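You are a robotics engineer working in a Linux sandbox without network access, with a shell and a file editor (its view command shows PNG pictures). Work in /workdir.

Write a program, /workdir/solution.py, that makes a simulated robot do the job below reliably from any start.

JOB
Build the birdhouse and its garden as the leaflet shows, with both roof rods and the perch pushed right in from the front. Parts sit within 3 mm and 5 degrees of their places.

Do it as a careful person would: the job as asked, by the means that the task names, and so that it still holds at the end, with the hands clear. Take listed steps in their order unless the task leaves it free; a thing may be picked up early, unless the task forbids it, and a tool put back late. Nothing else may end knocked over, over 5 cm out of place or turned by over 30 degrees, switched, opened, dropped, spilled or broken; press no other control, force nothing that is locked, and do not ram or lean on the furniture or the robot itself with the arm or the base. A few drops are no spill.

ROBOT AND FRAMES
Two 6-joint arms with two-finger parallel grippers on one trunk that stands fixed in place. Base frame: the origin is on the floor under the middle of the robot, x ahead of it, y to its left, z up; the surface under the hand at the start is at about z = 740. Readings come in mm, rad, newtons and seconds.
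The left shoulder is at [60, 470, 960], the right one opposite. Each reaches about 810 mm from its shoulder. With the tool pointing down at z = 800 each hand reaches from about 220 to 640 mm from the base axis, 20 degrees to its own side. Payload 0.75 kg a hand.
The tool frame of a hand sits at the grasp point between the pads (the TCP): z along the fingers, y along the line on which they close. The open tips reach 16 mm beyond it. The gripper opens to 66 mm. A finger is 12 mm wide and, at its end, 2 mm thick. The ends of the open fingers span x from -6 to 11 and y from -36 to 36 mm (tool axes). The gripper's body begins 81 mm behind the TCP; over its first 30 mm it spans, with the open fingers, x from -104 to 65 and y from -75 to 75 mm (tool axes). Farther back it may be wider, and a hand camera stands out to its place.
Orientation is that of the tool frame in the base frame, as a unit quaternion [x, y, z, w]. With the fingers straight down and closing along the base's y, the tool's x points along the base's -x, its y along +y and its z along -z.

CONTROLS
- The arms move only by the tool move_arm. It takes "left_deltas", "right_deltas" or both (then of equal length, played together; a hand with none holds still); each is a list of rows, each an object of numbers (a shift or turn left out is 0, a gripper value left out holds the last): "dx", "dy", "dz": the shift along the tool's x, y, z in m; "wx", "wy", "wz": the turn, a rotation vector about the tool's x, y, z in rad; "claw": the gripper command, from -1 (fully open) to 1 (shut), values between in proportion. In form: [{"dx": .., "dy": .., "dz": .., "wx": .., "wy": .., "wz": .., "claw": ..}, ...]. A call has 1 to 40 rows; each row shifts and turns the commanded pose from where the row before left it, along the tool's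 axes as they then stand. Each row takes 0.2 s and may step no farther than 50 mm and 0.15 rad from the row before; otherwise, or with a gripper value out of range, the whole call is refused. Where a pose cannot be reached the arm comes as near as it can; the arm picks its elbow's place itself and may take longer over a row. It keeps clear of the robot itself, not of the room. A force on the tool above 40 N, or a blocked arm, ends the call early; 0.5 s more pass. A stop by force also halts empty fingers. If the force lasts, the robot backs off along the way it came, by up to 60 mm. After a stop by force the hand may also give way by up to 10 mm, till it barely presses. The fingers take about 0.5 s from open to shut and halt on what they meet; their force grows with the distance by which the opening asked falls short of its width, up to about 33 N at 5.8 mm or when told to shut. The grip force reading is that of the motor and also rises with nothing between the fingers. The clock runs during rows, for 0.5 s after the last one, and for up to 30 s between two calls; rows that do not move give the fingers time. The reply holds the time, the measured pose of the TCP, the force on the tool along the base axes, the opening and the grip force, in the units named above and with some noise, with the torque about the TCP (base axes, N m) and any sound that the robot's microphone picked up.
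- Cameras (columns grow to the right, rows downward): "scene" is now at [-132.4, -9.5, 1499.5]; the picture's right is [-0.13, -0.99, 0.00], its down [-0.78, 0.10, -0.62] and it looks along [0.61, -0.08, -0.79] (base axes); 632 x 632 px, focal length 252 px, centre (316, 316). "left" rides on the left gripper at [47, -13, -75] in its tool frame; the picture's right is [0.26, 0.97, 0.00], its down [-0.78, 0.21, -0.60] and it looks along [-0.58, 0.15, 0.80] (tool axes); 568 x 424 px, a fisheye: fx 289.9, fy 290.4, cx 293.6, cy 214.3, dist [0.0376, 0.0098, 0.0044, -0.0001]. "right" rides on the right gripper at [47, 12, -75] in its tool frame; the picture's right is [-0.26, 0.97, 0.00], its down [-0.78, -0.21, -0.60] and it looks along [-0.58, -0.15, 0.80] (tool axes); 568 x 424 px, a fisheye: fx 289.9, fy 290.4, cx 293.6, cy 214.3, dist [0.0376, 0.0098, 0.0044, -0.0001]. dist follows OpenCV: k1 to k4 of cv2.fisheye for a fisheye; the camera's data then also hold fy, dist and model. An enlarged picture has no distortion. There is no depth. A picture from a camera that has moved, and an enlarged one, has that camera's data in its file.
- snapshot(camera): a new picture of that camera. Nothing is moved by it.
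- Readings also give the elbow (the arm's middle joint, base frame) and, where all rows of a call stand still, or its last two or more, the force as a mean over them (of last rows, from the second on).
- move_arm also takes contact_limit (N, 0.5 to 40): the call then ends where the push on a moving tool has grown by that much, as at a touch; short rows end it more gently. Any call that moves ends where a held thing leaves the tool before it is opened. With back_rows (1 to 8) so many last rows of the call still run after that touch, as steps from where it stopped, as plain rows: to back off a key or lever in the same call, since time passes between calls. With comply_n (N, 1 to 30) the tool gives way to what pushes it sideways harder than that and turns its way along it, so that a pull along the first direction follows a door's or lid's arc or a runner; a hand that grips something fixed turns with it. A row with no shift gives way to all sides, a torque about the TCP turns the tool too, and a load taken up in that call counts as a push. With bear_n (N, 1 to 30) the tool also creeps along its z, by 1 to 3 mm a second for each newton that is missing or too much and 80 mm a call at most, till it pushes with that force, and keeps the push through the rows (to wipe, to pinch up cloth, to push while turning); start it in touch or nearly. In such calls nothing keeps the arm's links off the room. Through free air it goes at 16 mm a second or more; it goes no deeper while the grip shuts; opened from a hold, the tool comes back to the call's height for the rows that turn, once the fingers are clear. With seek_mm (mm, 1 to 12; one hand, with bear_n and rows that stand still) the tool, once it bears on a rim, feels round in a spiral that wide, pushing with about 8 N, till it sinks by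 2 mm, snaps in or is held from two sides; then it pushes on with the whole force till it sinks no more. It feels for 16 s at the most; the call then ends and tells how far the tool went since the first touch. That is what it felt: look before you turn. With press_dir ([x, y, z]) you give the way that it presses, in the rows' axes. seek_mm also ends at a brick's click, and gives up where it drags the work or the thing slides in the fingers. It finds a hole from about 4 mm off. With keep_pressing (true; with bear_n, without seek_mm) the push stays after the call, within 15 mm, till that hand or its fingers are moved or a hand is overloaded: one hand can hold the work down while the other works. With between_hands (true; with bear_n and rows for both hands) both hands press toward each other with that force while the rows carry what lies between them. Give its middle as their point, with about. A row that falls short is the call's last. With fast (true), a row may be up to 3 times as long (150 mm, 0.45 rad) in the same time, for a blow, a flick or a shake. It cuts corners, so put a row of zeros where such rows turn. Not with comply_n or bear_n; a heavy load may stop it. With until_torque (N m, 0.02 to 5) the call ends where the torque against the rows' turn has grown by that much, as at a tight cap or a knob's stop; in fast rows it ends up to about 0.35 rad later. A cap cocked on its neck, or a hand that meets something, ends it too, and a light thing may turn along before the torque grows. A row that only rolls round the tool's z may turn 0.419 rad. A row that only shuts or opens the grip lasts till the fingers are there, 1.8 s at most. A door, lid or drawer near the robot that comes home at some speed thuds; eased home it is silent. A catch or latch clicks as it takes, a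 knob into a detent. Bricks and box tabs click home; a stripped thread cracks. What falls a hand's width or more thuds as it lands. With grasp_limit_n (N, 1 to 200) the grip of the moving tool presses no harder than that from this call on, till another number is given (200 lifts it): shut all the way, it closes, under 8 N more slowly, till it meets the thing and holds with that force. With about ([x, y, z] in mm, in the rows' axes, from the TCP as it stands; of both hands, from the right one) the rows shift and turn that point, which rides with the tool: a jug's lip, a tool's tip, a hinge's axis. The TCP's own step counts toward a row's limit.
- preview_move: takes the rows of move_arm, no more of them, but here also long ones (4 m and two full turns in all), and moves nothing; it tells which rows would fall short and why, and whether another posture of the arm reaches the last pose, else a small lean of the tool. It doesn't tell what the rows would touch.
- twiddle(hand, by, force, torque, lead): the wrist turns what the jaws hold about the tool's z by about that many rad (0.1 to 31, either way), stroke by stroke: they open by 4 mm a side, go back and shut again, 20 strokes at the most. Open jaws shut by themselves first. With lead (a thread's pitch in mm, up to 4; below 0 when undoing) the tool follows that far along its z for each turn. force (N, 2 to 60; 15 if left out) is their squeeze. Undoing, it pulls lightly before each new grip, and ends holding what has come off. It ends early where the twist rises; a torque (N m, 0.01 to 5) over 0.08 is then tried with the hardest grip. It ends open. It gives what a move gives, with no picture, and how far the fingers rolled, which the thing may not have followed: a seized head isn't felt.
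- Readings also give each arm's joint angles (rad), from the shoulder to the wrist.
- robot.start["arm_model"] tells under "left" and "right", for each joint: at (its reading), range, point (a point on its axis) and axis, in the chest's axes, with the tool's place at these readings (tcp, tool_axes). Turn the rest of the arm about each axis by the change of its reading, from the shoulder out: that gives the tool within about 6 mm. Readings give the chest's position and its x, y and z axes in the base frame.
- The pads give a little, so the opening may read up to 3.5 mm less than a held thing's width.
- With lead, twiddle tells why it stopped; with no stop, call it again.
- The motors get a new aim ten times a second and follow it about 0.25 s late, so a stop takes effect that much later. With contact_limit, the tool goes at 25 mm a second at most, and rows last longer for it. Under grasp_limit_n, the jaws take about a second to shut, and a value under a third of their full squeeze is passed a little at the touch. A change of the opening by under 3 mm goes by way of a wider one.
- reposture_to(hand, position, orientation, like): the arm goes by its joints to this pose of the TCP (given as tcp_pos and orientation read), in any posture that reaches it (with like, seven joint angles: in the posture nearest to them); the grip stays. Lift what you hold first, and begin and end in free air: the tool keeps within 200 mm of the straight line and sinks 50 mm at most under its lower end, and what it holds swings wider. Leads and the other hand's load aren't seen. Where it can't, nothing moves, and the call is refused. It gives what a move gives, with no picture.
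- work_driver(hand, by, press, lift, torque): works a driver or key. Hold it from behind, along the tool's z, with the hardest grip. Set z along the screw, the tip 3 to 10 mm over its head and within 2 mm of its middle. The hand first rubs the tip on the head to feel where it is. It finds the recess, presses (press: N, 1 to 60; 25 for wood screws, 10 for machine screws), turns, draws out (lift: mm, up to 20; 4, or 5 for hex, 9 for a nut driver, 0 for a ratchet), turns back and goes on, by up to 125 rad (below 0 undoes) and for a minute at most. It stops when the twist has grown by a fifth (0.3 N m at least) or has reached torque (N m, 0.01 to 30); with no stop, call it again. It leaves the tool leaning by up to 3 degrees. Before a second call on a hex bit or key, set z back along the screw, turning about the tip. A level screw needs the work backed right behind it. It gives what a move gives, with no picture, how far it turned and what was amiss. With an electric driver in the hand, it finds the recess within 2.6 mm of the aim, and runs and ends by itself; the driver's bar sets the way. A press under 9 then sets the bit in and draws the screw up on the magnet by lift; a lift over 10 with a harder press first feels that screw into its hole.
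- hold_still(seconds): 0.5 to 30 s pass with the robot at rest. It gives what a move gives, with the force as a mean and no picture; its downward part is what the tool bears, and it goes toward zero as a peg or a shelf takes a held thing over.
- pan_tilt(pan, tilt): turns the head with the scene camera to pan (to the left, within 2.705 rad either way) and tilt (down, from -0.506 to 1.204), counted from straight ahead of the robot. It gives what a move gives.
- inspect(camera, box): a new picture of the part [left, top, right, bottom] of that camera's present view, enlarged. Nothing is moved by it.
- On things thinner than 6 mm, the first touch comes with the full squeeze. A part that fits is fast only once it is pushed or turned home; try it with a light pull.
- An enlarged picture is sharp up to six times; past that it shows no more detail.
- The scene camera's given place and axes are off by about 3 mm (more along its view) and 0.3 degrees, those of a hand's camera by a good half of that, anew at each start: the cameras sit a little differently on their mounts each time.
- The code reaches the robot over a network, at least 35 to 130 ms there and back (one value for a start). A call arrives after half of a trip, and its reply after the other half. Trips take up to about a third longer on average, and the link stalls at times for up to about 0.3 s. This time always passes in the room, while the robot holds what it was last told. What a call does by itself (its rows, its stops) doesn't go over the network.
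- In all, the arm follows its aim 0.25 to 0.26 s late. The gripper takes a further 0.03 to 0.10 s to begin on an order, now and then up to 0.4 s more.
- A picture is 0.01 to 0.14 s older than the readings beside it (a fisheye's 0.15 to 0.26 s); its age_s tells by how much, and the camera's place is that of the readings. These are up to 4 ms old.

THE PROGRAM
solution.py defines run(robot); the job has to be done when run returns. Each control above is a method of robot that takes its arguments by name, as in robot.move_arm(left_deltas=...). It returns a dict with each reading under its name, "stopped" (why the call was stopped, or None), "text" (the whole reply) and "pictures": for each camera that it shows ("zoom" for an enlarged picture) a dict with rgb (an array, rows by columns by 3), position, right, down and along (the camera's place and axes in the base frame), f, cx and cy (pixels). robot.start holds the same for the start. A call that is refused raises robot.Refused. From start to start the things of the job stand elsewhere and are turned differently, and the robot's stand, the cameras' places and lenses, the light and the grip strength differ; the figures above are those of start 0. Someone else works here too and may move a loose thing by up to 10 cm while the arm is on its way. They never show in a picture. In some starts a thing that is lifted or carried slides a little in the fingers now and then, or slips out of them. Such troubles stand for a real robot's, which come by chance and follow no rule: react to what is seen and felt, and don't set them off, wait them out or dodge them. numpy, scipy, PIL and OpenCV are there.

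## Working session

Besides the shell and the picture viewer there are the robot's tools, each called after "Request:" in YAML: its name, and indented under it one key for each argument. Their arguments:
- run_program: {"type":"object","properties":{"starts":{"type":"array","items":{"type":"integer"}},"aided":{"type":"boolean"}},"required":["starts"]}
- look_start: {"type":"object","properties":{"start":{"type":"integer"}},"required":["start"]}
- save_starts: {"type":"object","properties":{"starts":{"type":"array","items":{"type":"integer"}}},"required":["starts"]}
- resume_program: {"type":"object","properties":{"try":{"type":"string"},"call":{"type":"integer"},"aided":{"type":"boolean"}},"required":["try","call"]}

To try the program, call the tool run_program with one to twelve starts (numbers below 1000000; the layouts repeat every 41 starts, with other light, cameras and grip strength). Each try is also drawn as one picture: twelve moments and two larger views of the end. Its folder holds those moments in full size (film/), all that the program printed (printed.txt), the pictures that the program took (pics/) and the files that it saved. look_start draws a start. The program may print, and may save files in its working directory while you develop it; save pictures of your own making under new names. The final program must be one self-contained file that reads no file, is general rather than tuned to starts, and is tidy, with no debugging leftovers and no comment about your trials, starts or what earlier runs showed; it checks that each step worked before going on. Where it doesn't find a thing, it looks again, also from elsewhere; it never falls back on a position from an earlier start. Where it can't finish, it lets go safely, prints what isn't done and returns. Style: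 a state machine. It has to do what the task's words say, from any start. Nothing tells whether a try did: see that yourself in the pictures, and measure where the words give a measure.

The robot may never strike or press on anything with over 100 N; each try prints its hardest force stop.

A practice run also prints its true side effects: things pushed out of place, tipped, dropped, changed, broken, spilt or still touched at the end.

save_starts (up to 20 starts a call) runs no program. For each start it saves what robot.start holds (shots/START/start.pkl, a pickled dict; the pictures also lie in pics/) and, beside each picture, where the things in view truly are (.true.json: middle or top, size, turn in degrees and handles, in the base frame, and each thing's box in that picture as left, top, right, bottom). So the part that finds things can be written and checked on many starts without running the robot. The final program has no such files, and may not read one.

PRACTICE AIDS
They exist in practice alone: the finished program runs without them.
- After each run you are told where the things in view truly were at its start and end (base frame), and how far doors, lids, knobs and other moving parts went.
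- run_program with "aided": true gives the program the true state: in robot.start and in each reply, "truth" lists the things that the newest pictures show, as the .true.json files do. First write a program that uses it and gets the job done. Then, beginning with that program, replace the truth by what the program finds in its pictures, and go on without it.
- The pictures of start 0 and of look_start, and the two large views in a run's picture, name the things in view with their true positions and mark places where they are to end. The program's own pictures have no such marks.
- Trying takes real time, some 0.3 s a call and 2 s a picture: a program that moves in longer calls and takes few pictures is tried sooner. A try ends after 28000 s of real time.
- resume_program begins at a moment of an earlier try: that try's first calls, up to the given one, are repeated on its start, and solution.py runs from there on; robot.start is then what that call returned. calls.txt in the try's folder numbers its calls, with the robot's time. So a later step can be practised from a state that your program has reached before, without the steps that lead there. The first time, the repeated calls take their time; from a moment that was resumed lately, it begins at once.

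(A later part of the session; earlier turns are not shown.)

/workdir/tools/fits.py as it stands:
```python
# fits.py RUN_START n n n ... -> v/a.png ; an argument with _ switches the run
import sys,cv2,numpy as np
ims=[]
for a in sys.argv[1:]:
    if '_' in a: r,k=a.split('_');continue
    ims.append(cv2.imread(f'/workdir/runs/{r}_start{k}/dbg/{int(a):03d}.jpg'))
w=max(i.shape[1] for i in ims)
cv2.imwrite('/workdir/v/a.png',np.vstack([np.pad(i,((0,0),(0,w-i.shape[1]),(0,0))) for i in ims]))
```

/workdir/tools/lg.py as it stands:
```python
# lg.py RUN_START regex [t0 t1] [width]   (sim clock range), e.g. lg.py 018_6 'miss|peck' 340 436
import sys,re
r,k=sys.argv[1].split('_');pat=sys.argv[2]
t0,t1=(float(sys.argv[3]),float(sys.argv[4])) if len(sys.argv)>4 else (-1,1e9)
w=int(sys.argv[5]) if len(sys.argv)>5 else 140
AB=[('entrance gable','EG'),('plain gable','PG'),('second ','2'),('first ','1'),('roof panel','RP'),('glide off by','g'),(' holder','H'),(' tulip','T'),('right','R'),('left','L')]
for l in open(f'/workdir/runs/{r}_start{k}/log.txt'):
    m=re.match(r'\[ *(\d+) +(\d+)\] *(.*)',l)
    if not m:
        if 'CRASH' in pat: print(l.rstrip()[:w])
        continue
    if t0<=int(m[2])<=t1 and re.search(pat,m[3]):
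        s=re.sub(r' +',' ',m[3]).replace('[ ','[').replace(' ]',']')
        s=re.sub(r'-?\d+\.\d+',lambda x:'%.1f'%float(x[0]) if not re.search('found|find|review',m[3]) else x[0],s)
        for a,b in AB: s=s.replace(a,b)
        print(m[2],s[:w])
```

```bash
cd /workdir && sed -n 340,650p src/f_plan.py
```

```text
    """The tool's poses around grips: standing off, half way, gripping and lifted."""
    return np.stack([tools @ shift(z=-STANDOFF), tools @ shift(z=-STANDOFF / 2), tools, shift(z=LIFT) @ tools], -3)


def rate(arm, stages, gaps, things, touched=None):
    """Costs and wrist bends for the stages (grips x twins x 4) of picking or placing; one gap for each grip."""
    poses, gaps = stages.reshape(-1, 4, 4, 4), np.repeat(gaps, stages.shape[1])
    joints, costs = easiest(arm, poses)
    spare = np.where(np.isfinite(costs), 25.0, 0)
    for stage in (2, 0, 1, 3):
        live = spare > 0
        if live.any():
            spare[live] = np.minimum.reduce([spare[live], arm_room(arm, joints[live, stage], things),
                                             hand_room(poses[live, stage], gaps[live], things, touched)])
    return (costs + tightness(spare)).reshape(stages.shape[:2]), np.sign(joints[:, 0, 4]).reshape(stages.shape[:2])


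def rate_picks(arm, part, things, failures=()):
    """Costs and wrist bends for picking a part with each grip and twin; grips like failed ones cost more."""
    kind = KINDS[part.shape]
    costs, flips = rate(arm, pick_stages(part.pose @ kind.grips), kind.openings, things, part)
    for failed in failures:
        if failed.arm is arm and failed.part is part:
            costs += np.exp(-norm(step_of(inverse(failed.grip) @ kind.grips) / np.repeat([20, 0.3], 3)))
    return costs + kind.costs[:, None], flips


def rate_placing(arm, seat, things):
    """For each grip the cost of bringing a part into the seat with it."""
    kind = KINDS[seat.shape]
    costs = np.full(len(kind.costs), np.inf)
    costs[~kind.spare] = rate(arm, seat.stages(kind.grips[~kind.spare]), kind.widths[~kind.spare] + 5, things)[0].min(1)
    return costs


def transfer(cost, arm, part, seat, index, flip):
    kind = KINDS[part.shape]
    return Transfer(cost, arm, part, seat, kind.grips[index], kind.widths[index[0]], kind.openings[index[0]], flip)


def best_few(costs, count):
    """The indices of the least finite costs, best first."""
    order = np.argsort(costs, None)[:min(count, np.isfinite(costs).sum())]
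    return [np.unravel_index(index, costs.shape) for index in order]


def plan_transfer(world, arms, part, seat, failures):
    """The cheapest way for one hand to pick a part where it is and bring it into a seat."""
    plans = []
    for arm in arms:
        costs, flips = rate_picks(arm, part, world.obstacles(), failures)
        if np.isfinite(costs).any():
            costs += rate_placing(arm, seat, world.obstacles(part))[:, None]
        plans += [transfer(costs[index], arm, part, seat, index, flips[index]) for index in best_few(costs, 1)]
    return cheapest(plans)


def cheapest(plans):
    return min((plan for plan in plans if plan is not None and np.isfinite(plan.cost)),
               key=lambda plan: plan.cost, default=None)


def plan_placing(world, arm, seat, failed):
    """The held part's best twin for a seat and the wrist's bend for it; the present one has failed so many times."""
    twins = KINDS[seat.shape].twins
    stages = seat.stages(twins @ inverse(arm.held.local))
    joints, costs = easiest(arm, stages)
    things, tools = world.obstacles(arm.held), stages.reshape(-1, 4, 4)
    spare = np.minimum(arm_room(arm, joints.reshape(-1, 6), things), hand_room(tools, arm.gap + 3, things))
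    costs += tightness(spare.reshape(len(twins), -1).min(1) + 2) + failed / 2 * (norm(step_of(twins)[:, 3:]) < 20 * DEG)
    return next(((twins[index], np.sign(joints[index][0, 4])) for index in best_few(costs, 1)), None)


def plan_meeting(giver, hold, grip, opening, things):
    """The cost and the two postures in which one hand has a part by this hold and the other by this grip."""
    arms = giver, giver.other
    joints, costs = zip(*[easiest(arm, MEETINGS[:, None] @ tool @ shift(z=[0, -STANDOFF]))
                          for arm, tool in zip(arms, (hold, grip))])
    costs = sum(cost + 0.05 * (posture[:, 0, 3:] ** 2) @ (2, 0, 1) for cost, posture in zip(costs, joints))
    for (index,) in best_few(costs, 10):
        giving, taking = (posture[index] for posture in joints)
        around = things + giver.ghosts(giving[0])[:3]
        spare = [arm_room(giver, giving, things), hand_room(giver.tool(giving), opening, things),
                 arm_room(giver.other, taking, around), hand_room(giver.other.tool(taking), opening, around)]
        if np.min(spare) > 10:
            return costs[index], giving[0], taking[0]
    return np.inf, None, None


def rate_partners(kind, hold, opening):
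    """For each grip and twin the cost of taking a part with it from a hand that has it by this hold."""
    tools, gaps = MEETINGS[0] @ kind.grips.reshape(-1, 4, 4), np.repeat(kind.openings, len(kind.twins))
    spare = np.where(kind.grips[..., :3, 2] @ hold[:3, 2] < 0.75, 25.0, 0).ravel()
    for own, other in ((0, 0), (25, 0), (0, 25)):
        live = spare > 3.6
        giver = hand_at(MEETINGS[0] @ hold @ shift(z=-other), opening)
        spare[live] = np.minimum(spare[live], hand_room(tools[live] @ shift(z=-own), gaps[live], giver))
    return HANDOVER_COST + kind.costs[:, None] + tightness(spare / 2 - 1.5).reshape(len(kind.costs), -1)


@functools.cache
def spare_partners(kind):
    """The costs of passing a part from each spare grip to each grip."""
    return np.array([rate_partners(kind, hold, opening).min(1)
                     for hold, opening in zip(kind.grips[kind.spare, 0], kind.openings[kind.spare])])


def rate_holds(world, arms, part, seat):
    """For each arm and grip the cost of getting a part from there into its seat, maybe by handovers."""
    kind = KINDS[part.shape]
    costs = {arm: rate_placing(arm, seat, world.obstacles(part)) for arm in arms}
    for arm in 2 * arms:
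        costs[arm][kind.spare] = (spare_partners(kind) + costs[arm.other]).min(1)
    return costs


def plan_handover(world, giving, holds):
    """The other hand's transfer of a part that it takes over, and the posture in which it is held out to it."""
    part, taker = giving.part, giving.arm.other
    kind, things = KINDS[part.shape], world.obstacles(part)
    costs = rate_partners(kind, giving.grip, giving.opening) + holds[taker][:, None]
    for index in best_few(costs, 12):
        taking = transfer(costs[index], taker, part, giving.seat, index, 1)
        cost, held_out, posture = plan_meeting(giving.arm, giving.grip, taking.grip, taking.opening, things)
        if cost < 2:
            return taking._replace(flip=np.sign(posture[4]), passes_on=kind.spare[index[0]]), held_out
    return None, None


def plan_relay(world, arms, part, seat, failures):
    """The cheapest pick of a part that goes to its seat by way of the other hand."""
    holds, plans = rate_holds(world, arms, part, seat), []
    for arm in arms:
        costs, flips = rate_picks(arm, part, world.obstacles(), failures)
        costs[costs > costs.min(1, keepdims=True)] = np.inf
        spare = KINDS[part.shape].spare[:, None]
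        spare_picks = best_few(np.where(spare, costs + holds[arm][:, None], np.inf), 3)
        for index in spare_picks + best_few(np.where(spare, np.inf, costs), 8):
            pick = transfer(costs[index], arm, part, seat, index, flips[index])
            taking = plan_handover(world, pick, holds)[0]
            if taking is not None:
                plans.append(pick._replace(cost=pick.cost + taking.cost, passes_on=True))
    return cheapest(plans)


def plan_parking(world, arms, tulip, failures):
    """A transfer of a tulip to a free hole of the garden holder."""
    holder = world["garden holder"]
    holes = [shift(0, y, 15) for y in (25, 75)]
    taken = [thing.local[1, 3] for thing in world.group(holder) if thing is not holder]
    return cheapest(plan_transfer(world, arms, tulip, Seat("garden holder", tulip.shape, holder, hole, [8]), failures)
                    for hole in holes if all(abs(y - hole[1, 3]) > 20 for y in taken))


def plan_push(world, arms, part):
    """A stroke of the shut fingertips that slides a part to where it can be picked."""
    shape, middle, things, plans = part.shape, part.middle, world.obstacles(part), []
    points = carry(part.pose, probes(shape))
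    pinches = np.array([frame for frame, *_ in pinch_grips(pose(), 0, 0, -1.5, 0)])
    leans = turn(Z, ALL_ROUND[::2, None]) @ pinches @ pose(-PAD)
    for way in turn(Z, ALL_ROUND)[:, :3, 0]:
        strokes = np.outer(np.arange(10, 130, 10), way)
        free = clearance(shape, pose(strokes + 3 * Z) @ part.pose, things, False) > 0
        free &= world.over_table(middle + strokes, 50)
        in_line = points[np.abs(np.cross(points - middle, way)[:, 2]) < 9]
        behind = middle + way * (((in_line - middle) @ way).min() - 10)
        tools = shift(*behind[:2], points[:, 2].min()) @ leans
        for arm, stroke in itertools.product(arms, strokes[np.minimum.accumulate(free)][2::4]):
            stages = np.stack([tools @ shift(z=-STANDOFF), tools, pose(stroke / 2) @ tools, pose(stroke) @ tools], -3)
            costs, flips = rate(arm, stages, np.full(len(tools), 2), things + [part], part)
            for index in best_few(costs, 1):
                moved = Body(part.name, shape, None, pose(stroke) @ part.pose)
                cost = costs[index] + 2 * rate_picks(arm, moved, things + [moved])[0].min() + norm(stroke) / 100
                plans.append(Transfer(cost, arm, part, None, inverse(part.pose) @ tools[index],
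                                      width=-10, opening=2, flip=flips[index], slide=stroke + 5 * way))
    return cheapest(plans)


def plan_setting_down(world, arm):
    """The posture that has the held part lowest on a free place of the table."""
    shape = arm.held.shape
    spots = RANDOM.uniform((world.near_edge + 90, -400, 0), (world.far_edge - 90, 480, 0), (len(MEETINGS), 3))
    frames = pose(spots, MEETINGS[:, :3, :3]) @ pose(-shape.middle)
    frames = shift(z=TABLE_Z + 2 - carry(frames, probes(shape))[..., 2].min(1)) @ frames
    joints, costs = easiest(arm, frames[:, None] @ inverse(arm.held.local) @ shift(z=[0, -STANDOFF]))
    costs += place_of(frames, shape.middle)[:, 2] / 10 - clearance(shape, frames, world.obstacles(arm.held), False) / 2
    costs[room(world, arm, joints[:, 0]) < 1] = np.inf
    if not np.isfinite(costs).any():
        raise Setback(f"there is no place to set the {arm.held.name} down")
    return joints[np.argmin(costs), 0]


def hindrance(part, picks, sites, height):
    """For each site, how much dearer the best pick of a part gets with a house of this height standing there."""
    ranked, extra = best_few(picks, picks.size), np.full(len(sites), MOST_HINDRANCE)
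    swept = carry(shift(z=[0, -STANDOFF]), probes(SHAPES["palm"])).reshape(-1, 3)[::5]
    for index in ranked[::len(ranked) // 30 + 1]:
        open_sites = extra > picks[index] - picks.min()
        x, y, z = carry(inverse(sites[open_sites]) @ part.pose @ KINDS[part.shape].grips[index], swept).T
        over_roof = np.abs(x) * np.sin(PITCH) + (z - APEX) * np.cos(PITCH) - 20
        spare = np.maximum.reduce([np.abs(x) - 72, np.abs(y - HOUSE_Y) - 65, z - height, over_roof]).min(0)
        extra[open_sites] = np.minimum(extra[open_sites], picks[index] - picks.min() + np.maximum(14 - spare, 0) / 4)
    return extra


def site_costs(world, arms, work, sites):
    """For each (part, seat) of the work in turn, its cost with the floor at each of the sites."""
    floor, rows = world["floor"], []
    house = [Body(thing.name, thing.shape, None, thing.pose) for thing in world.group(floor)
             if all(thing is not part for part, _ in work)]
    gone = world.group(floor)
    for part, seat in work:
        kind, best = KINDS[part.shape], np.full(len(sites), np.inf)
        gone.append(part)
        stages = seat.stages(kind.grips.reshape(-1, 4, 4))
        fits = tightness(hand_room(stages[:, 2], np.repeat(kind.widths, len(kind.twins)) + 5, house))
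        fits[np.repeat(kind.spare, len(kind.twins))] = np.inf
        stages = inverse(floor.pose) @ stages[:, [0, 2]]
        picks, extras = [kind.costs[:, None]] * 2, np.zeros((2, len(sites)))
        if part.known and floor not in part.chain():
            height = extent_of(*house)[:, 2].max() - floor.pose[2, 3]
            picks = [rate_picks(arm, part, world.obstacles(*gone))[0] for arm in arms]
            extras = np.array([hindrance(part, costs, sites, height) for costs in picks])
        relayed = np.repeat(kind.costs, len(kind.twins)) + fits + HANDOVER_COST + 1
        for arm, costs, extra in zip(arms, picks, extras):
            direct = np.repeat(costs.min(1), len(kind.twins)) + fits
            ranked = best_few(np.minimum(direct, relayed), 120)
            for index in ranked[::len(ranked) // 40 + 1]:
                fetching = np.minimum(direct[index] + extra, relayed[index] + extras.min(0))
                open_sites = best > fetching
                tools = sites[open_sites, None] @ stages[index]
                strains = easiest(arm, tools)[1] + tightness(deck_room(tools[:, 0]))
                best[open_sites] = np.minimum(best[open_sites], strains + fetching[open_sites])
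        rows.append(best)
        house.append(Body(part.name, part.shape, None, seat.pose_at(0)))
    return np.array(rows)


def floor_room(sites, things):
    """For each pose of the floor, how far its outline keeps from the things, seen from above."""
    spare = np.full(sites.shape[:-2], 60.0)
    for thing in things:
        points = carry(thing.pose, thing.shape.edge_points)
        points = points[np.unique(np.round(points[:, :2] / 10), axis=0, return_index=True)[1]]
        near = norm(sites[..., :2, 3] - thing.middle[:2]) < thing.shape.radius + SHAPES["floor"].radius + 40
        beyond = np.abs(carry(inverse(sites[near]), points)[..., :2]) - SHAPES["floor"].high[:2]
        spare[near] = np.minimum(spare[near], beyond.max(-1).min(-1))
    return spare


def plan_drag(world, arms, work, reluctance):
    """The floor's way to the site that suits the coming work best, and the loose tulips that are in that way.

    The reluctance is the gain that it takes to move the floor at all.
    """
    floor = world["floor"]
    start = floor.pose[:3, 3]
    xs, ys = (middle + 20 * np.arange(min((low - middle) // 20, 0), max((high - middle) // 20, 0) + 1)
              for middle, low, high in ((start[0], 320, 640), (start[1], -200, 200)))
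    sites = shift(xs[:, None, None], ys[:, None], start[2]) @ turn(Z, heading(floor.pose) + ALL_ROUND)
    here = (np.argmin(np.abs(xs - start[0])), np.argmin(np.abs(ys - start[1])), 0)
    others = [thing for thing in world.known() if floor not in thing.chain()]
    tulips = [thing for thing in others if teeters(thing)]
    spare = np.minimum(floor_room(sites, [thing for thing in others if thing not in tulips]),
                       carry(sites, floor.shape.corners)[..., 0].min(-1) - world.near_edge + 15)
    crowded = sum((floor_room(sites, [tulip]) < 22 for tulip in tulips), np.zeros(spare.shape))
    toll = np.where(spare < min(5, spare[here] - 2), np.inf, np.maximum(18 - spare, 0) ** 2 / 200 + 0.2 * crowded)
    moves = np.indices((3, 3, 3)).reshape(3, -1).T - 1
    efforts = 0.12 * norm(moves * (1, 1, 1.6))
    effort = np.full(spare.shape, np.inf)
    effort[here] = 0
    for _ in range(50):
        padded = np.pad(effort, ((1, 1), (1, 1), (0, 0)), constant_values=np.inf)
        arrivals = np.array([np.roll(padded, move, (0, 1, 2))[1:-1, 1:-1] + cost for move, cost in zip(moves, efforts)])
        effort = np.minimum(effort, arrivals.min(0) + toll)
    nodes = np.argwhere(np.isfinite(effort) & ((sites[..., 0, 3] < 570) | (effort == 0)))
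    index = tuple(nodes.T)
    costs = np.minimum(site_costs(world, arms, work, sites[index]), 12)
    excess = costs - costs.min(1, keepdims=True)
    turned_away = 2.5 * (1 - sites[index][:, 0, 1])
    scores = (np.maximum.accumulate(excess).mean(0) + excess.sum(0) + excess[0] + turned_away
              + effort[index] + (effort[index] > 0) * (reluctance + crowded[index] + 2 * toll[index]))
    path = [tuple(nodes[np.argmin(scores)])]
    log("site", sites[path[0]][:2, 3], heading(sites[path[0]]) / DEG, "score", scores.min(), "now", scores[effort[index] == 0], costs[:, np.argmin(scores)].round(1))  #DBG
    arrivals[len(moves) // 2] = np.inf
    while path[0] != here and len(path) < 60:
        path.insert(0, tuple((path[0] - moves[np.argmin(arrivals[(slice(None), *path[0])])]) % spare.shape))
    way = sites[tuple(np.transpose(path))]
    return way[1:], [tulip for tulip in tulips if floor_room(way[1:], [tulip]).min(initial=60) < 22]


def plan_leg(world, arms, way, failures):
    """The pinch between a slot and the floor's edge that gets farthest along the floor's way, and how far."""
    floor, plans = world["floor"], []
    kind, house = KINDS[floor.shape], world.group(floor)
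    for arm, flip in itertools.product(arms, (1, -1)):
        picks = rate_picks(arm, floor, world.obstacles(), failures)[0][:, 0]
        for index in np.nonzero(np.isfinite(picks))[0]:
            tools = np.concatenate([floor.pose[None], way]) @ kind.grips[index, 0]
            joints = arm.solve(np.stack([tools, tools @ shift(z=-STANDOFF)]), flip, 0)
            things = world.obstacles(*house)
            spare = np.minimum(arm_room(arm, joints[0], things), hand_room(tools, kind.openings[index], things))
            costs = np.maximum.accumulate(strain(joints).max(0) + tightness(spare))[1:]
            count = np.isfinite(costs).sum()
            if count:
                cost = picks[index] + costs[count - 1] + (count < len(way)) * 2 + len(way) - count
                plans.append(transfer(cost, arm, floor, None, (index, 0), flip)._replace(slide=way[:count]))
    return cheapest(plans)
```

```bash
cd /workdir && python3 tools/lg.py 030_71 '.' 128 176 170 2>&1| grep -v learn | head -50; echo; python3 tools/lg.py 030_71 '.' 625 700 170 2>&1| grep -v learn | head -60
```

```text
129 fit 51 0.3s PG 326/98% wallH 103/100% EG 523/95% 2wall 175/96% 1wall 56/95% | moved L hand 1.5mm 0.3d (1.1s)
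129 surprise [1.1 -0.9 -0.4]
132 g [2.3 0.3 0.3] [3.3 0. -0.7] 18.2
133 g [1.2 -0.2 0.4] [3.5 0.1 -1.2] 18.2
135 g [0.1 -0.5 0.1] [2.8 -1.2 -0.8] 18.2
135 closed in PG [-0.1 0.5 -0.1]
136 gripped PG 5.6
138 g [0.1 0.1 -1.4] [0.1 0.9 -2.3] 5.6
140 g [0.5 0.1 -1.6] [8.5 -0.4 -0.7] 5.6
140 STATE bring call 72
142 SAYS stopped in row 8 (L hand): the held thing L the tool; the commanded pose is now the measured one
142 SETBACK bring the L arm was stopped: stopped in row 8 (L hand): the held thing L the tool; the commanded pose is now the measured one 
142 STATE recover call 73
146 g [-2.2 0.3 2.6] [-0.2 -0.3 -1.1] 4.0
150 STATE choose call 77
150 find PG [(3606, 0.69, [541.0, 399.0, 758.0], -8), (3601, 0.69, [539.0, 397.0, 761.0], -8), (3495, 0.67, [542.0, 399.0, 758.0], 172)]
150 fit 52 0.0s PG 238/82% | moved PG 11.6mm 7.6d (1.8s)
150 fit 53 0.0s PG 239/82% | moved PG 12.2mm 8.2d (1.8s)
150 fit 54 0.0s PG 183/41% | moved PG 1.8mm 2.0d (0.3s)
150 fit 55 0.0s PG 221/37% | moved PG 3.9mm 5.2d (1.2s)
150 fit 56 0.1s PG 161/47% | moved PG 2.2mm 3.1d (0.5s)
150 found PG [551.9 466.32 758.09] -12.41 0.82
150 STATE arrange call 79
150 site [394.4 85.9] -65.7 score 10.6 now [10.6] [4.1 0. 0. 1.3 1.3 1.1 0.7 1. 1. 1.1 2.4 1.9 0.1 0.1]
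150 STATE choose call 79
150 STATE pick call 80
150 plan PG -> back gable L cost 9.5 pad [-42. -4. 115.] z [-0.0 -0.1 -1.0] xz 0.1 flip 1
162 fit 57 0.1s PG 356/92% wallH 56/99% EG 346/98% 2wall 125/97% | moved L hand 1.6mm 0.1d (1.0s), PG 8.8mm 1.2d (3.8s)
162 surprise [7.4 5.5 -8.1]
164 g [1.2 -1.5 -0.3] [2.2 -0.1 -1.7] 27.9
164 fit 58 0.1s PG 343/91% wallH 47/98% EG 347/98% 2wall 118/96% | moved 
164 surprise [-0.1 0.1 -0.1]
166 g [-0.1 -0.1 1.1] [-0.1 -0.9 -2.1] 27.9
168 g [-0.4 0.5 -0.2] [5. 0.5 -1.6] 27.9
168 closed in PG [0.4 -0.5 0.2]
169 gripped PG 19.3
171 g [-0.7 -0.4 -1.3] [2.2 0.2 -3.5] 19.3
173 g [0.5 0.3 -0.7] [8.3 1.8 -2.7] 19.3
173 STATE bring call 92
173 STATE pass_on call 92
173 plan PG -> back gable R cost 6.5 pad [44. 0. 50.] z [-1. -0.0 0.0] xz 0.1 flip 1

637 fit 114 0.0s perch 78/54% roofH 53/96% | moved perch 2.3mm 1.2d (0.9s)
637 fit 115 0.0s perch 105/42% roofH 53/96% | moved perch 2.0mm 2.3d (1.0s)
637 fit 116 0.0s perch 88/67% roofH 52/97% | moved R hand 1.7mm 0.0d (0.5s), perch 8.1mm 6.8d (1.1s)
637 fit 117 0.0s perch 111/54% roofH 52/98% | moved R hand 1.5mm 0.0d (0.4s), perch 5.7mm 7.3d (1.0s)
637 fit 118 0.1s perch 87/66% roofH 52/98% | moved R hand 2.0mm 0.3d (0.3s), perch 9.0mm 6.9d (0.5s)
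637 fit 119 0.0s perch 105/49% roofH 51/98% | moved R hand 1.7mm 0.1d (0.2s), perch 7.2mm 14.2d (0.6s)
637 surprise [-0.8 7.8 3.3]
639 g [0.0 -0.6 1.7] [-2.6 -4.4 0.] 21.4
639 fit 120 0.0s perch 80/74% roofH 54/97% | moved perch 2.6mm 6.1d (1.4s)
639 fit 121 0.0s perch 104/50% roofH 54/97% | moved perch 1.1mm 2.6d (0.6s)
639 fit 122 0.0s perch 82/73% roofH 54/97% | moved perch 2.7mm 6.4d (0.5s)
639 fit 123 0.0s perch 109/50% roofH 55/96% | moved perch 3.3mm 7.2d (0.6s)
639 fit 124 0.0s perch 82/74% roofH 54/97% | moved perch 2.7mm 6.2d (0.2s)
639 fit 125 0.0s perch 110/51% roofH 54/97% | moved perch 3.7mm 8.5d (0.3s)
639 surprise [1.7 1.8 -0.6]
641 g [0.6 -0.4 -0.8] [1.9 4.8 -2.3] 21.4
643 g [0.4 -0.4 -0.6] [4.7 8.4 -3.] 21.4
643 closed in perch [-0.4 0.4 0.6]
644 gripped perch 0.0
644 SETBACK pick the fingers missed the perch 
644 STATE recover call 476
650 g [-0.9 -1.2 -1.9] [-2.1 -3.4 0.] 4.0
660 STATE choose call 481
660 review doubts perch 11.00 0.31 0.07
660 review doubts perch 64.00 0.25 0.72
660 find perch [(398, 0.79, [436.0, -171.0, 747.0], 159), (387, 0.76, [428.0, -169.0, 757.0], 158), (212, 0.42, [449.0, -133.0, 747.0], -20)]
660 fit 126 0.0s perch 62/61% | moved 
660 fit 127 0.0s perch 57/52% | moved perch 1.7mm 0.2d (0.5s)
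660 fit 128 0.0s perch 64/37% | moved 
660 find perch [(395, 0.78, [434.0, -170.0, 748.0], 157), (393, 0.78, [437.0, -170.0, 745.0], 122), (389, 0.79, [435.0, -171.0, 747.0], 158)]
660 fit 129 0.0s perch 63/57% | moved perch 5.2mm 1.3d (0.4s)
660 fit 130 0.0s perch 46/74% | moved perch 8.0mm 7.6d (1.3s)
660 fit 131 0.0s perch 37/89% | moved perch 3.4mm 0.9d (0.3s)
660 fit 132 0.0s perch 20/88% | moved perch 6.9mm 1.1d (0.6s)
660 fit 133 0.0s perch 4/100% | moved 
660 fit 134 0.0s perch 56/62% | moved perch 14.8mm 8.1d (1.4s)
660 fit 135 0.0s perch 61/61% | moved perch 19.1mm 0.2d (1.2s)
660 fit 136 0.0s perch 59/31% | moved perch 10.3mm 8.6d (1.4s)
660 fit 137 0.0s perch 55/30% | moved perch 5.9mm 6.2d (1.2s)
660 fit 138 0.0s perch 57/27% | moved perch 2.1mm 5.1d (0.8s)
660 fit 139 0.0s perch 33/56% | moved perch 1.6mm 2.0d (0.3s)
660 found perch [440.97 -159.83 744.06] 157.74 0.78
660 STATE arrange call 484
660 site [394.7 85.8] -65.3 score 4.6 now [4.6] [9. 2.4 1.9 0.1 0.1]
660 STATE choose call 484
660 STATE dislodge call 485
660 SETBACK dislodge no hand can bring the perch to its place 
660 STATE recover call 485
660 STATE choose call 485
660 find perch [(398, 0.79, [435.0, -171.0, 747.0], 160), (390, 0.77, [428.0, -169.0, 757.0], 159), (215, 0.42, [449.0, -133.0, 747.0], -20)]
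660 fit 140 0.0s perch 59/58% | moved 
660 fit 141 0.0s perch 57/54% | moved perch 1.7mm 0.3d (0.5s)
660 fit 142 0.0s perch 65/36% | moved 
660 find perch [(400, 0.8, [437.0, -171.0, 745.0], 163), (390, 0.81, [437.0, -170.0, 743.0], 171), (384, 0.78, [431.0, -170.0, 753.0], 148)]
660 fit 143 0.0s perch 56/59% | moved 
660 fit 144 0.0s perch 55/69% | moved perch 17.3mm 2.2d (1.2s)
660 fit 145 0.0s perch 61/59% | moved perch 9.6mm 2.1d (0.7s)
660 fit 146 0.0s perch 35/89% | moved perch 4.8mm 4.5d (0.8s)
660 fit 147 0.0s perch 66/60% | moved perch 14.4mm 1.2d (1.0s)
660 fit 148 0.0s perch 57/54% | moved perch 12.7mm 1.3d (0.9s)
```

```bash
cd /workdir && cat src/h_hands.py
```

```text
# ---------------------------------------------------------------- handling

PECKS = 9
# For each push home: how far beyond the seat it aims, its speed and its stir.
PUSHES = [(2.5, 6, 0), (5, 3, 2), (8, 3, 4), (12, 4, 5), (14, 4, 6)]


class Bench:
    """The two arms and their eyes: the skills that the job is made of."""

    def __init__(self, robot):
        self.world = World()
        self.arms = left, right = Arm(robot, "left"), Arm(robot, "right")
        left.other, right.other = right, left
        self.world.links += [*left.limbs, *left.fingers, *right.limbs, *right.fingers]
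        self.eyes = Eyes(robot, self.world)
        self.floor = self.world["floor"]

    def travel(self, arm, joints):
        """Takes an arm through free air to a posture."""
        if np.abs(joints - arm.joints).max() > 0.02:
            arm.follow(arm.paced(route(self.world, arm, joints), 36))

    def stand_aside(self, arm):
        """Draws an arm in and swings it out of the scene camera's view of the table."""
        self.travel(arm, np.array([0.45 * arm.sign, -0.45, 1.95, 0, 1.45, 0]))

    def watch(self, arm, postures=()):
        """Sets an idle arm aside with its camera on the house, clear of the other arm in these postures."""
        ghosts = [ghost for joints in postures for ghost in arm.other.ghosts(joints)]
        joints = vantage(self.world, arm, place_of(self.floor.pose, (0, 10, 60)), 400, 1.8 * arm.sign, 0.5, more=ghosts)
        if np.abs(joints - arm.joints).max() > 0.15 or room(self.world, arm, arm.joints[None], ghosts)[0] < 10:
            self.travel(arm, joints)
        if arm.held is None and arm.gap < WIDEST - 5:
            arm.grip(WIDEST)

    def search(self, arm, thing, spot, radius):
        """Seeks a thing with a hand's camera around a spot, and with the head's all over the table."""
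        return self.eyes.find(thing, [self.eyes.view(arm.camera, [spot], radius), self.eyes.overview()])

    def scout(self, arm, thing, spot, distance):
        """Takes a hand to where it sees a spot of the table from the side, and seeks a thing there."""
        target, azimuth = np.r_[spot[:2], TABLE_Z + 40], RANDOM.uniform(1.7, 2.3) * arm.sign
        self.stand_aside(arm.other)
        self.travel(arm, vantage(self.world, arm, target, distance, azimuth, RANDOM.uniform(0.75, 1.1)))
        arm.grip(WIDEST)
        self.search(arm, thing, target, 0.6 * distance)

    def calibrate(self, arm):
        """Looks at the things on an arm's side in several postures, from high up at first."""
        far, near = ("wall holder", "garden holder") if arm.sign > 0 else ("roof holder", "rod rest")
        views = [("floor", 400, 1.0, 0), (far, 380, 1.1, 0.8), (near, 290, 1.4, -1.5), ("floor", 280, 1.1, 2.2)]
        for name, distance, elevation, roll in views[len(arm.sightings):]:
            base = self.world[name]
            points = extent_of(*self.world.group(base))
            x, y, _ = arm.shoulder[:3, 3] - points.mean(0)
            self.travel(arm, vantage(self.world, arm, points.mean(0), distance, np.arctan2(y, x), elevation, roll))
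            self.eyes.look(base, base, points, [arm], 40)

    def examine(self, arm, part):
        """Looks at a thing that a hand is about to grip, with the base that it stands on or near."""
        if part is arm.other.held:
            self.eyes.look(part, None, extent_of(part), self.arms)
            return
        bases = [self.world[name] for name in BASES if self.world[name].known]
        distances = [base.shape.distance(carry(inverse(base.pose), [part.middle]))[0] for base in bases]
        base = part.parent or (bases[np.argmin(distances)] if min(distances) < 60 else None)
        try:
            self.eyes.look(part, base, extent_of(part), [arm], 15 if base is None else 45)
        except Unseen as unseen:
            if part.parent is None and part is not base and self.search(arm, part, part.middle, part.shape.radius + 40):
                raise Setback(f"the {part.name} has moved") from unseen
            raise

    def close_in(self, plan):
        """Brings the fingers to their place at a thing, looking as often as is needed."""
        arm, part = plan.arm, plan.part

        def pads_to_go():
            return place_of(part.pose @ plan.grip, PAD) - place_of(arm.hand.pose, PAD)

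        def surprise():
            expected = pads_to_go()
            self.examine(arm, part)
            log("  surprise", pads_to_go() - expected)  #DBG
            if norm(pads_to_go() - expected) > 20:
                raise Setback(f"the {part.name} has moved")
            return norm(pads_to_go() - expected)

        if plan.opening < arm.gap - 3:
            arm.grip(plan.opening)
        self.travel(arm, arm.solve(part.pose @ plan.grip @ shift(z=-STANDOFF), plan.flip))
        if abs(plan.opening - arm.gap) > 0.7:
            arm.grip(plan.opening)
        narrow = plan.opening - plan.width < 5
        if surprise() > (1.5 if narrow else 3):
            arm.glide(part.pose @ plan.grip @ shift(z=-14 if narrow else -32))
            surprise()
        tool = part.pose @ plan.grip
        arm.way_back = tool @ shift(z=-STANDOFF)
        if narrow:
            for aside in (0, 1.3, -1.3, 2.6, -2.6):
                arm.settle(tool @ shift(0, aside, -9), 1, 2)
                arm.glide(tool @ shift(0, aside, 0.5), speed=4, gain=0)
                if pads_to_go() @ tool[:3, 2] < 2.5:
                    break
        else:
            arm.settle(tool @ shift(z=-18 if part.shape.axis.any() else -28), min((plan.opening - plan.width) / 5, 2.2))
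            arm.settle(tool, 1.3)
        if norm(pads_to_go()) > 3.7:
            raise Setback(f"the fingers are held up short of the {part.name}")
        log("closed in", part.name, pads_to_go())  #DBG

    def grasp(self, plan):
        """Shuts the fingers on a thing and checks its width."""
        self.close_in(plan)
        plan.arm.grip(0)
        log("gripped", plan.part.name, plan.arm.gap)  #DBG
        if not plan.width - 4 < plan.arm.gap < plan.width + 2.5:
            raise Setback(f"the fingers missed the {plan.part.name}")

    def push(self, plan):
        """Slides a part over the table with the shut fingertips."""
        self.close_in(plan)
        plan.arm.way_back = None
        plan.arm.glide(pose(plan.slide) @ plan.part.pose @ plan.grip, speed=7, gain=0)
        self.let_go(plan.arm, plan.opening)

    def take(self, plan):
        """Grips a part; the pads square it up between them."""
        arm, part = plan.arm, plan.part
        self.grasp(plan)
        offset = step_of(about(-PAD, inverse(arm.hand.pose) @ part.pose @ plan.grip)) * (1, 0, 1, 0, 1, 0)
        part.parent, part.local = arm.hand, about(PAD, nudge(offset)) @ inverse(plan.grip)
        arm.held, arm.errand, arm.way_back = part, plan, None

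    def lift(self, arm):
        """Raises the held part, slowly till it is out of its holder."""
        start = arm.hand.pose
        arm.glide(shift(z=14) @ start, speed=6, gain=0)
        arm.glide(shift(z=LIFT) @ start)

    def hand_over(self, giving, held_out, taking):
        """Holds a part out to the other hand and lets go once that has it."""
        self.travel(giving.arm, held_out)
        self.take(taking)
        giving.arm.held = None
        self.let_go(giving.arm, giving.opening)
        self.watch(giving.arm)

    def bring(self, arm, seat, twin, flip):
        """Carries the held part to where it hovers before its seat."""
        arm.held.local = arm.held.local @ inverse(twin)
        joints = arm.solve(seat.pose_at([seat.hover, 0]) @ inverse(arm.held.local), flip)
        self.watch(arm.other, joints)
        self.travel(arm, joints[0])

    def oversee(self, part, seat):
        """Looks at a part and its seat with all cameras that have them in view."""
        points = np.vstack([extent_of(part), carry(seat.pose_at(0), part.shape.corners)])
        arms = [arm for arm in self.arms if arm.held is part or arm.camera.faces(part.middle)]
        self.eyes.look(part, seat.base, points, arms, max(60 - part.shape.radius, 15))
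        log("  miss", seat.name, np.array(seat.miss(part.pose)) / (1, 1, DEG), step_of(inverse(seat.pose_at(0)) @ part.pose) / np.repeat([1, DEG], 3), "pad", place_of(inverse(part.local), PAD))  #DBG

    def insert(self, arm, seat):
        """Pecks the held part through each narrow place of its way in, then pushes it home."""
        part, tries, hold, level = arm.held, Counter(), arm.held.local, seat.way[2] < 0.5

        def tool(depth):
            return seat.pose_at(depth) @ inverse(part.local)

        def miss():
            return seat.miss(part.pose)

        def past(gate):
            return miss().out < gate - (4.5 if level and gate == seat.gates[0] else 1.7)

        def look():
            self.oversee(part, seat)
            slide = step_of(about(-PAD, part.local @ inverse(hold)))
            if miss().out > seat.gates[0] + 2 and (norm(slide[:3]) > 5 or norm(slide[3:]) > 7 * DEG):
                raise Setback(f"the {part.name} has slid in the fingers")
            return part.middle

        def line_up(depth, tolerance):
            for _ in range(3):
                out, aside, turned_by = miss()
                if abs(out - depth) > 2.2 or aside > tolerance or turned_by > 1.2 * tolerance * DEG:
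                    arm.glide(tool(depth), speed=14 if out > depth + 20 else 7, gain=0.5)

        seen_at = look()
        if miss().out > seat.gates[0] and miss().aside > 4:
            line_up(max(miss().out, seat.hover - 6), 4)
        while tries[None] < len(PUSHES):
            gate = next((gate for gate in seat.gates if not past(gate)), None)
            tries[gate] += 1
            if gate is None:
                beyond, speed, stir = PUSHES[tries[None] - 1]
                arm.press(tool(-beyond), seat.way, speed, stir)
            elif tries[gate] > PECKS:
                raise Setback(f"the {part.name} does not go in")
            elif level and tries[gate] % 2 == 0 and miss().aside < 2:
                arm.press(tool(gate - 8 - tries[gate]), seat.way, 3, 2)
            else:
                if tries[gate] > 1:
                    back = gate + (8 if level else 3) - miss().out
                    arm.glide(pose(seat.way * back) @ arm.hand.pose, speed=7, gain=0)
                if tries[gate] > 1 or miss().out > gate + 1:
                    line_up(gate + 3, 2)
                    if tries[gate] > 1 or norm(part.middle - seen_at) > 24:
                        seen_at = look()
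                    line_up(gate + 3, 0.7)
                arm.press(tool(gate - (7 if level else 5)), seat.way, 4)
            log("  peck", gate, tries[gate], np.array(miss()) / (1, 1, DEG))  #DBG
            if gate is None or level:
                seen_at = look()
                if miss().out < 0.9:
                    return

    def withdraw(self, arm, seat):
        """Draws the held part back along its way in, if it is there; tells whether it comes."""
        part = arm.held
        for stride in (14, 25, 50, 100):
            out, aside, _ = seat.miss(part.pose)
            if aside > 30 or out > seat.hover - 3:
                break
            poses = seat.pose_at(np.linspace(out, min(out + stride, seat.hover), 5))
            arm.glide(*(poses[1:] @ inverse(poses[0]) @ arm.hand.pose), speed=7, gain=0)
            if out < seat.gates[0] - 3:
                self.oversee(part, seat)
                if seat.miss(part.pose).out < out + 4:
                    return False
        return True

    def let_go(self, arm, gap, base=None):
        """Takes the push off, opens the fingers to a gap and draws them back."""
        if arm.held is not None:
            arm.held.attach(base)
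            arm.held = None
        arm.follow(arm.joints[None], 0, comply_n=30)
        arm.grip(gap)
        arm.way_back = arm.hand.pose @ shift(z=-STANDOFF)
        self.back_off(arm)

    def set_down(self, arm):
        """Lays the held part on a free place of the table."""
        self.travel(arm, plan_setting_down(self.world, arm))
        self.let_go(arm, arm.gap + 10)

    def back_off(self, arm):
        """Draws the fingers back the way they came, if they are at a thing."""
        goal, arm.way_back = arm.way_back, None
        if goal is not None:
            arm.glide(goal)

    def drag(self, plan):
        """Slides the floor along a way, looking every few centimetres how it follows."""
        arm, floor = plan.arm, self.floor
        self.grasp(plan)
        arm.way_back = None
        for piece in np.array_split(plan.slide, (len(plan.slide) + 2) // 3):
            hold = flattened(inverse(floor.pose) @ arm.hand.pose @ inverse(plan.grip)) @ plan.grip
            arm.glide(*(piece @ hold), speed=10, gain=0)
            lag = (piece[-1] @ hold - arm.hand.pose)[:2, 3]
            if 4 < norm(lag) < 18:
                arm.glide(shift(*lag) @ piece[-1] @ hold, speed=10, gain=0)
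            floor.local = floor.pose @ flattened(inverse(floor.pose) @ arm.hand.pose @ inverse(hold))
            self.eyes.look(floor, floor, extent_of(floor), [arm])
            log("  dragged", floor.pose[:2, 3], heading(floor.pose) / DEG, "off", step_of(inverse(piece[-1]) @ floor.pose) / np.repeat([1, DEG], 3))  #DBG
            if arm.gap < plan.width - 4:
                raise Setback("the floor slipped from the fingers")
        self.let_go(arm, plan.opening)
```

```bash
cd /workdir && python3 tools/lg.py 030_71 'perch' 0 637 170 2>&1| grep -v learn | head -20; python3 tools/lg.py 030_71 'found|plan|surp|STATE|grip' 660 700 170; python3 tools/fits.py 030_71 114 120
```

```text
8 find perch [(392, 0.77, [435.0, -171.0, 747.0], 158), (376, 0.74, [423.0, -167.0, 762.0], 157), (206, 0.41, [449.0, -133.0, 747.0], -21)]
8 fit 14 0.0s perch 64/61% | moved 
8 fit 15 0.0s perch 64/52% | moved perch 2.2mm 2.6d (0.6s)
8 fit 16 0.0s perch 66/40% | moved 
8 find perch [(394, 0.79, [437.0, -171.0, 745.0], 169), (392, 0.78, [437.0, -171.0, 745.0], 158), (385, 0.79, [434.0, -170.0, 747.0], 160)]
8 fit 17 0.0s perch 58/57% | moved 
8 fit 18 0.0s perch 55/68% | moved perch 1.8mm 0.2d (0.2s)
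8 fit 19 0.0s perch 68/58% | moved perch 2.5mm 2.9d (0.5s)
8 fit 20 0.0s perch 50/69% | moved perch 9.5mm 2.0d (0.7s)
8 fit 21 0.0s perch 66/57% | moved perch 13.4mm 5.5d (1.2s)
8 fit 22 0.0s perch 61/51% | moved perch 1.3mm 4.5d (0.6s)
8 fit 23 0.0s perch 13/100% | moved 
8 fit 24 0.0s perch 67/58% | moved perch 4.2mm 6.2d (0.9s)
8 fit 25 0.0s perch 54/37% | moved perch 7.6mm 7.9d (1.2s)
8 fit 26 0.0s perch 56/32% | moved perch 2.9mm 1.1d (0.8s)
8 fit 27 0.0s perch 56/34% | moved perch 1.4mm 2.1d (0.3s)
8 found perch [437.27 -158.09 748.99] 143.50 0.76
624 plan perch -> perch R cost 1.0 pad [-1. -32. 5.] z [0.6 -0.4 -0.7] xz -0.1 flip 1
637 fit 114 0.0s perch 78/54% roofH 53/96% | moved perch 2.3mm 1.2d (0.9s)
637 fit 115 0.0s perch 105/42% roofH 53/96% | moved perch 2.0mm 2.3d (1.0s)
660 STATE choose call 481
660 found perch [440.97 -159.83 744.06] 157.74 0.78
660 STATE arrange call 484
660 STATE choose call 484
660 STATE dislodge call 485
660 STATE recover call 485
660 STATE choose call 485
660 found perch [440.34 -159.88 744.64] 160.12 0.82
660 STATE arrange call 487
660 STATE choose call 487
660 STATE dislodge call 488
660 STATE recover call 488
660 STATE choose call 488
660 found perch [438.11 -157.12 748.49] 179.09 0.79
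660 STATE arrange call 490
660 STATE choose call 490
660 STATE pick call 491
660 plan perch -> perch R cost 3.8 pad [-4. 9. 1.] z [0.1 0.1 -1.0] xz 0.2 flip 1
686 surprise [2.1 -3.2 -4.1]
688 surprise [-0.3 -0.2 -0.3]
693 gripped perch 6.6
696 STATE bring call 503
696 STATE pass_on call 503
696 plan perch -> perch L cost 3.3 pad [4. -19. 2.] z [0.2 -0.8 0.5] xz 0.5 flip 1
```

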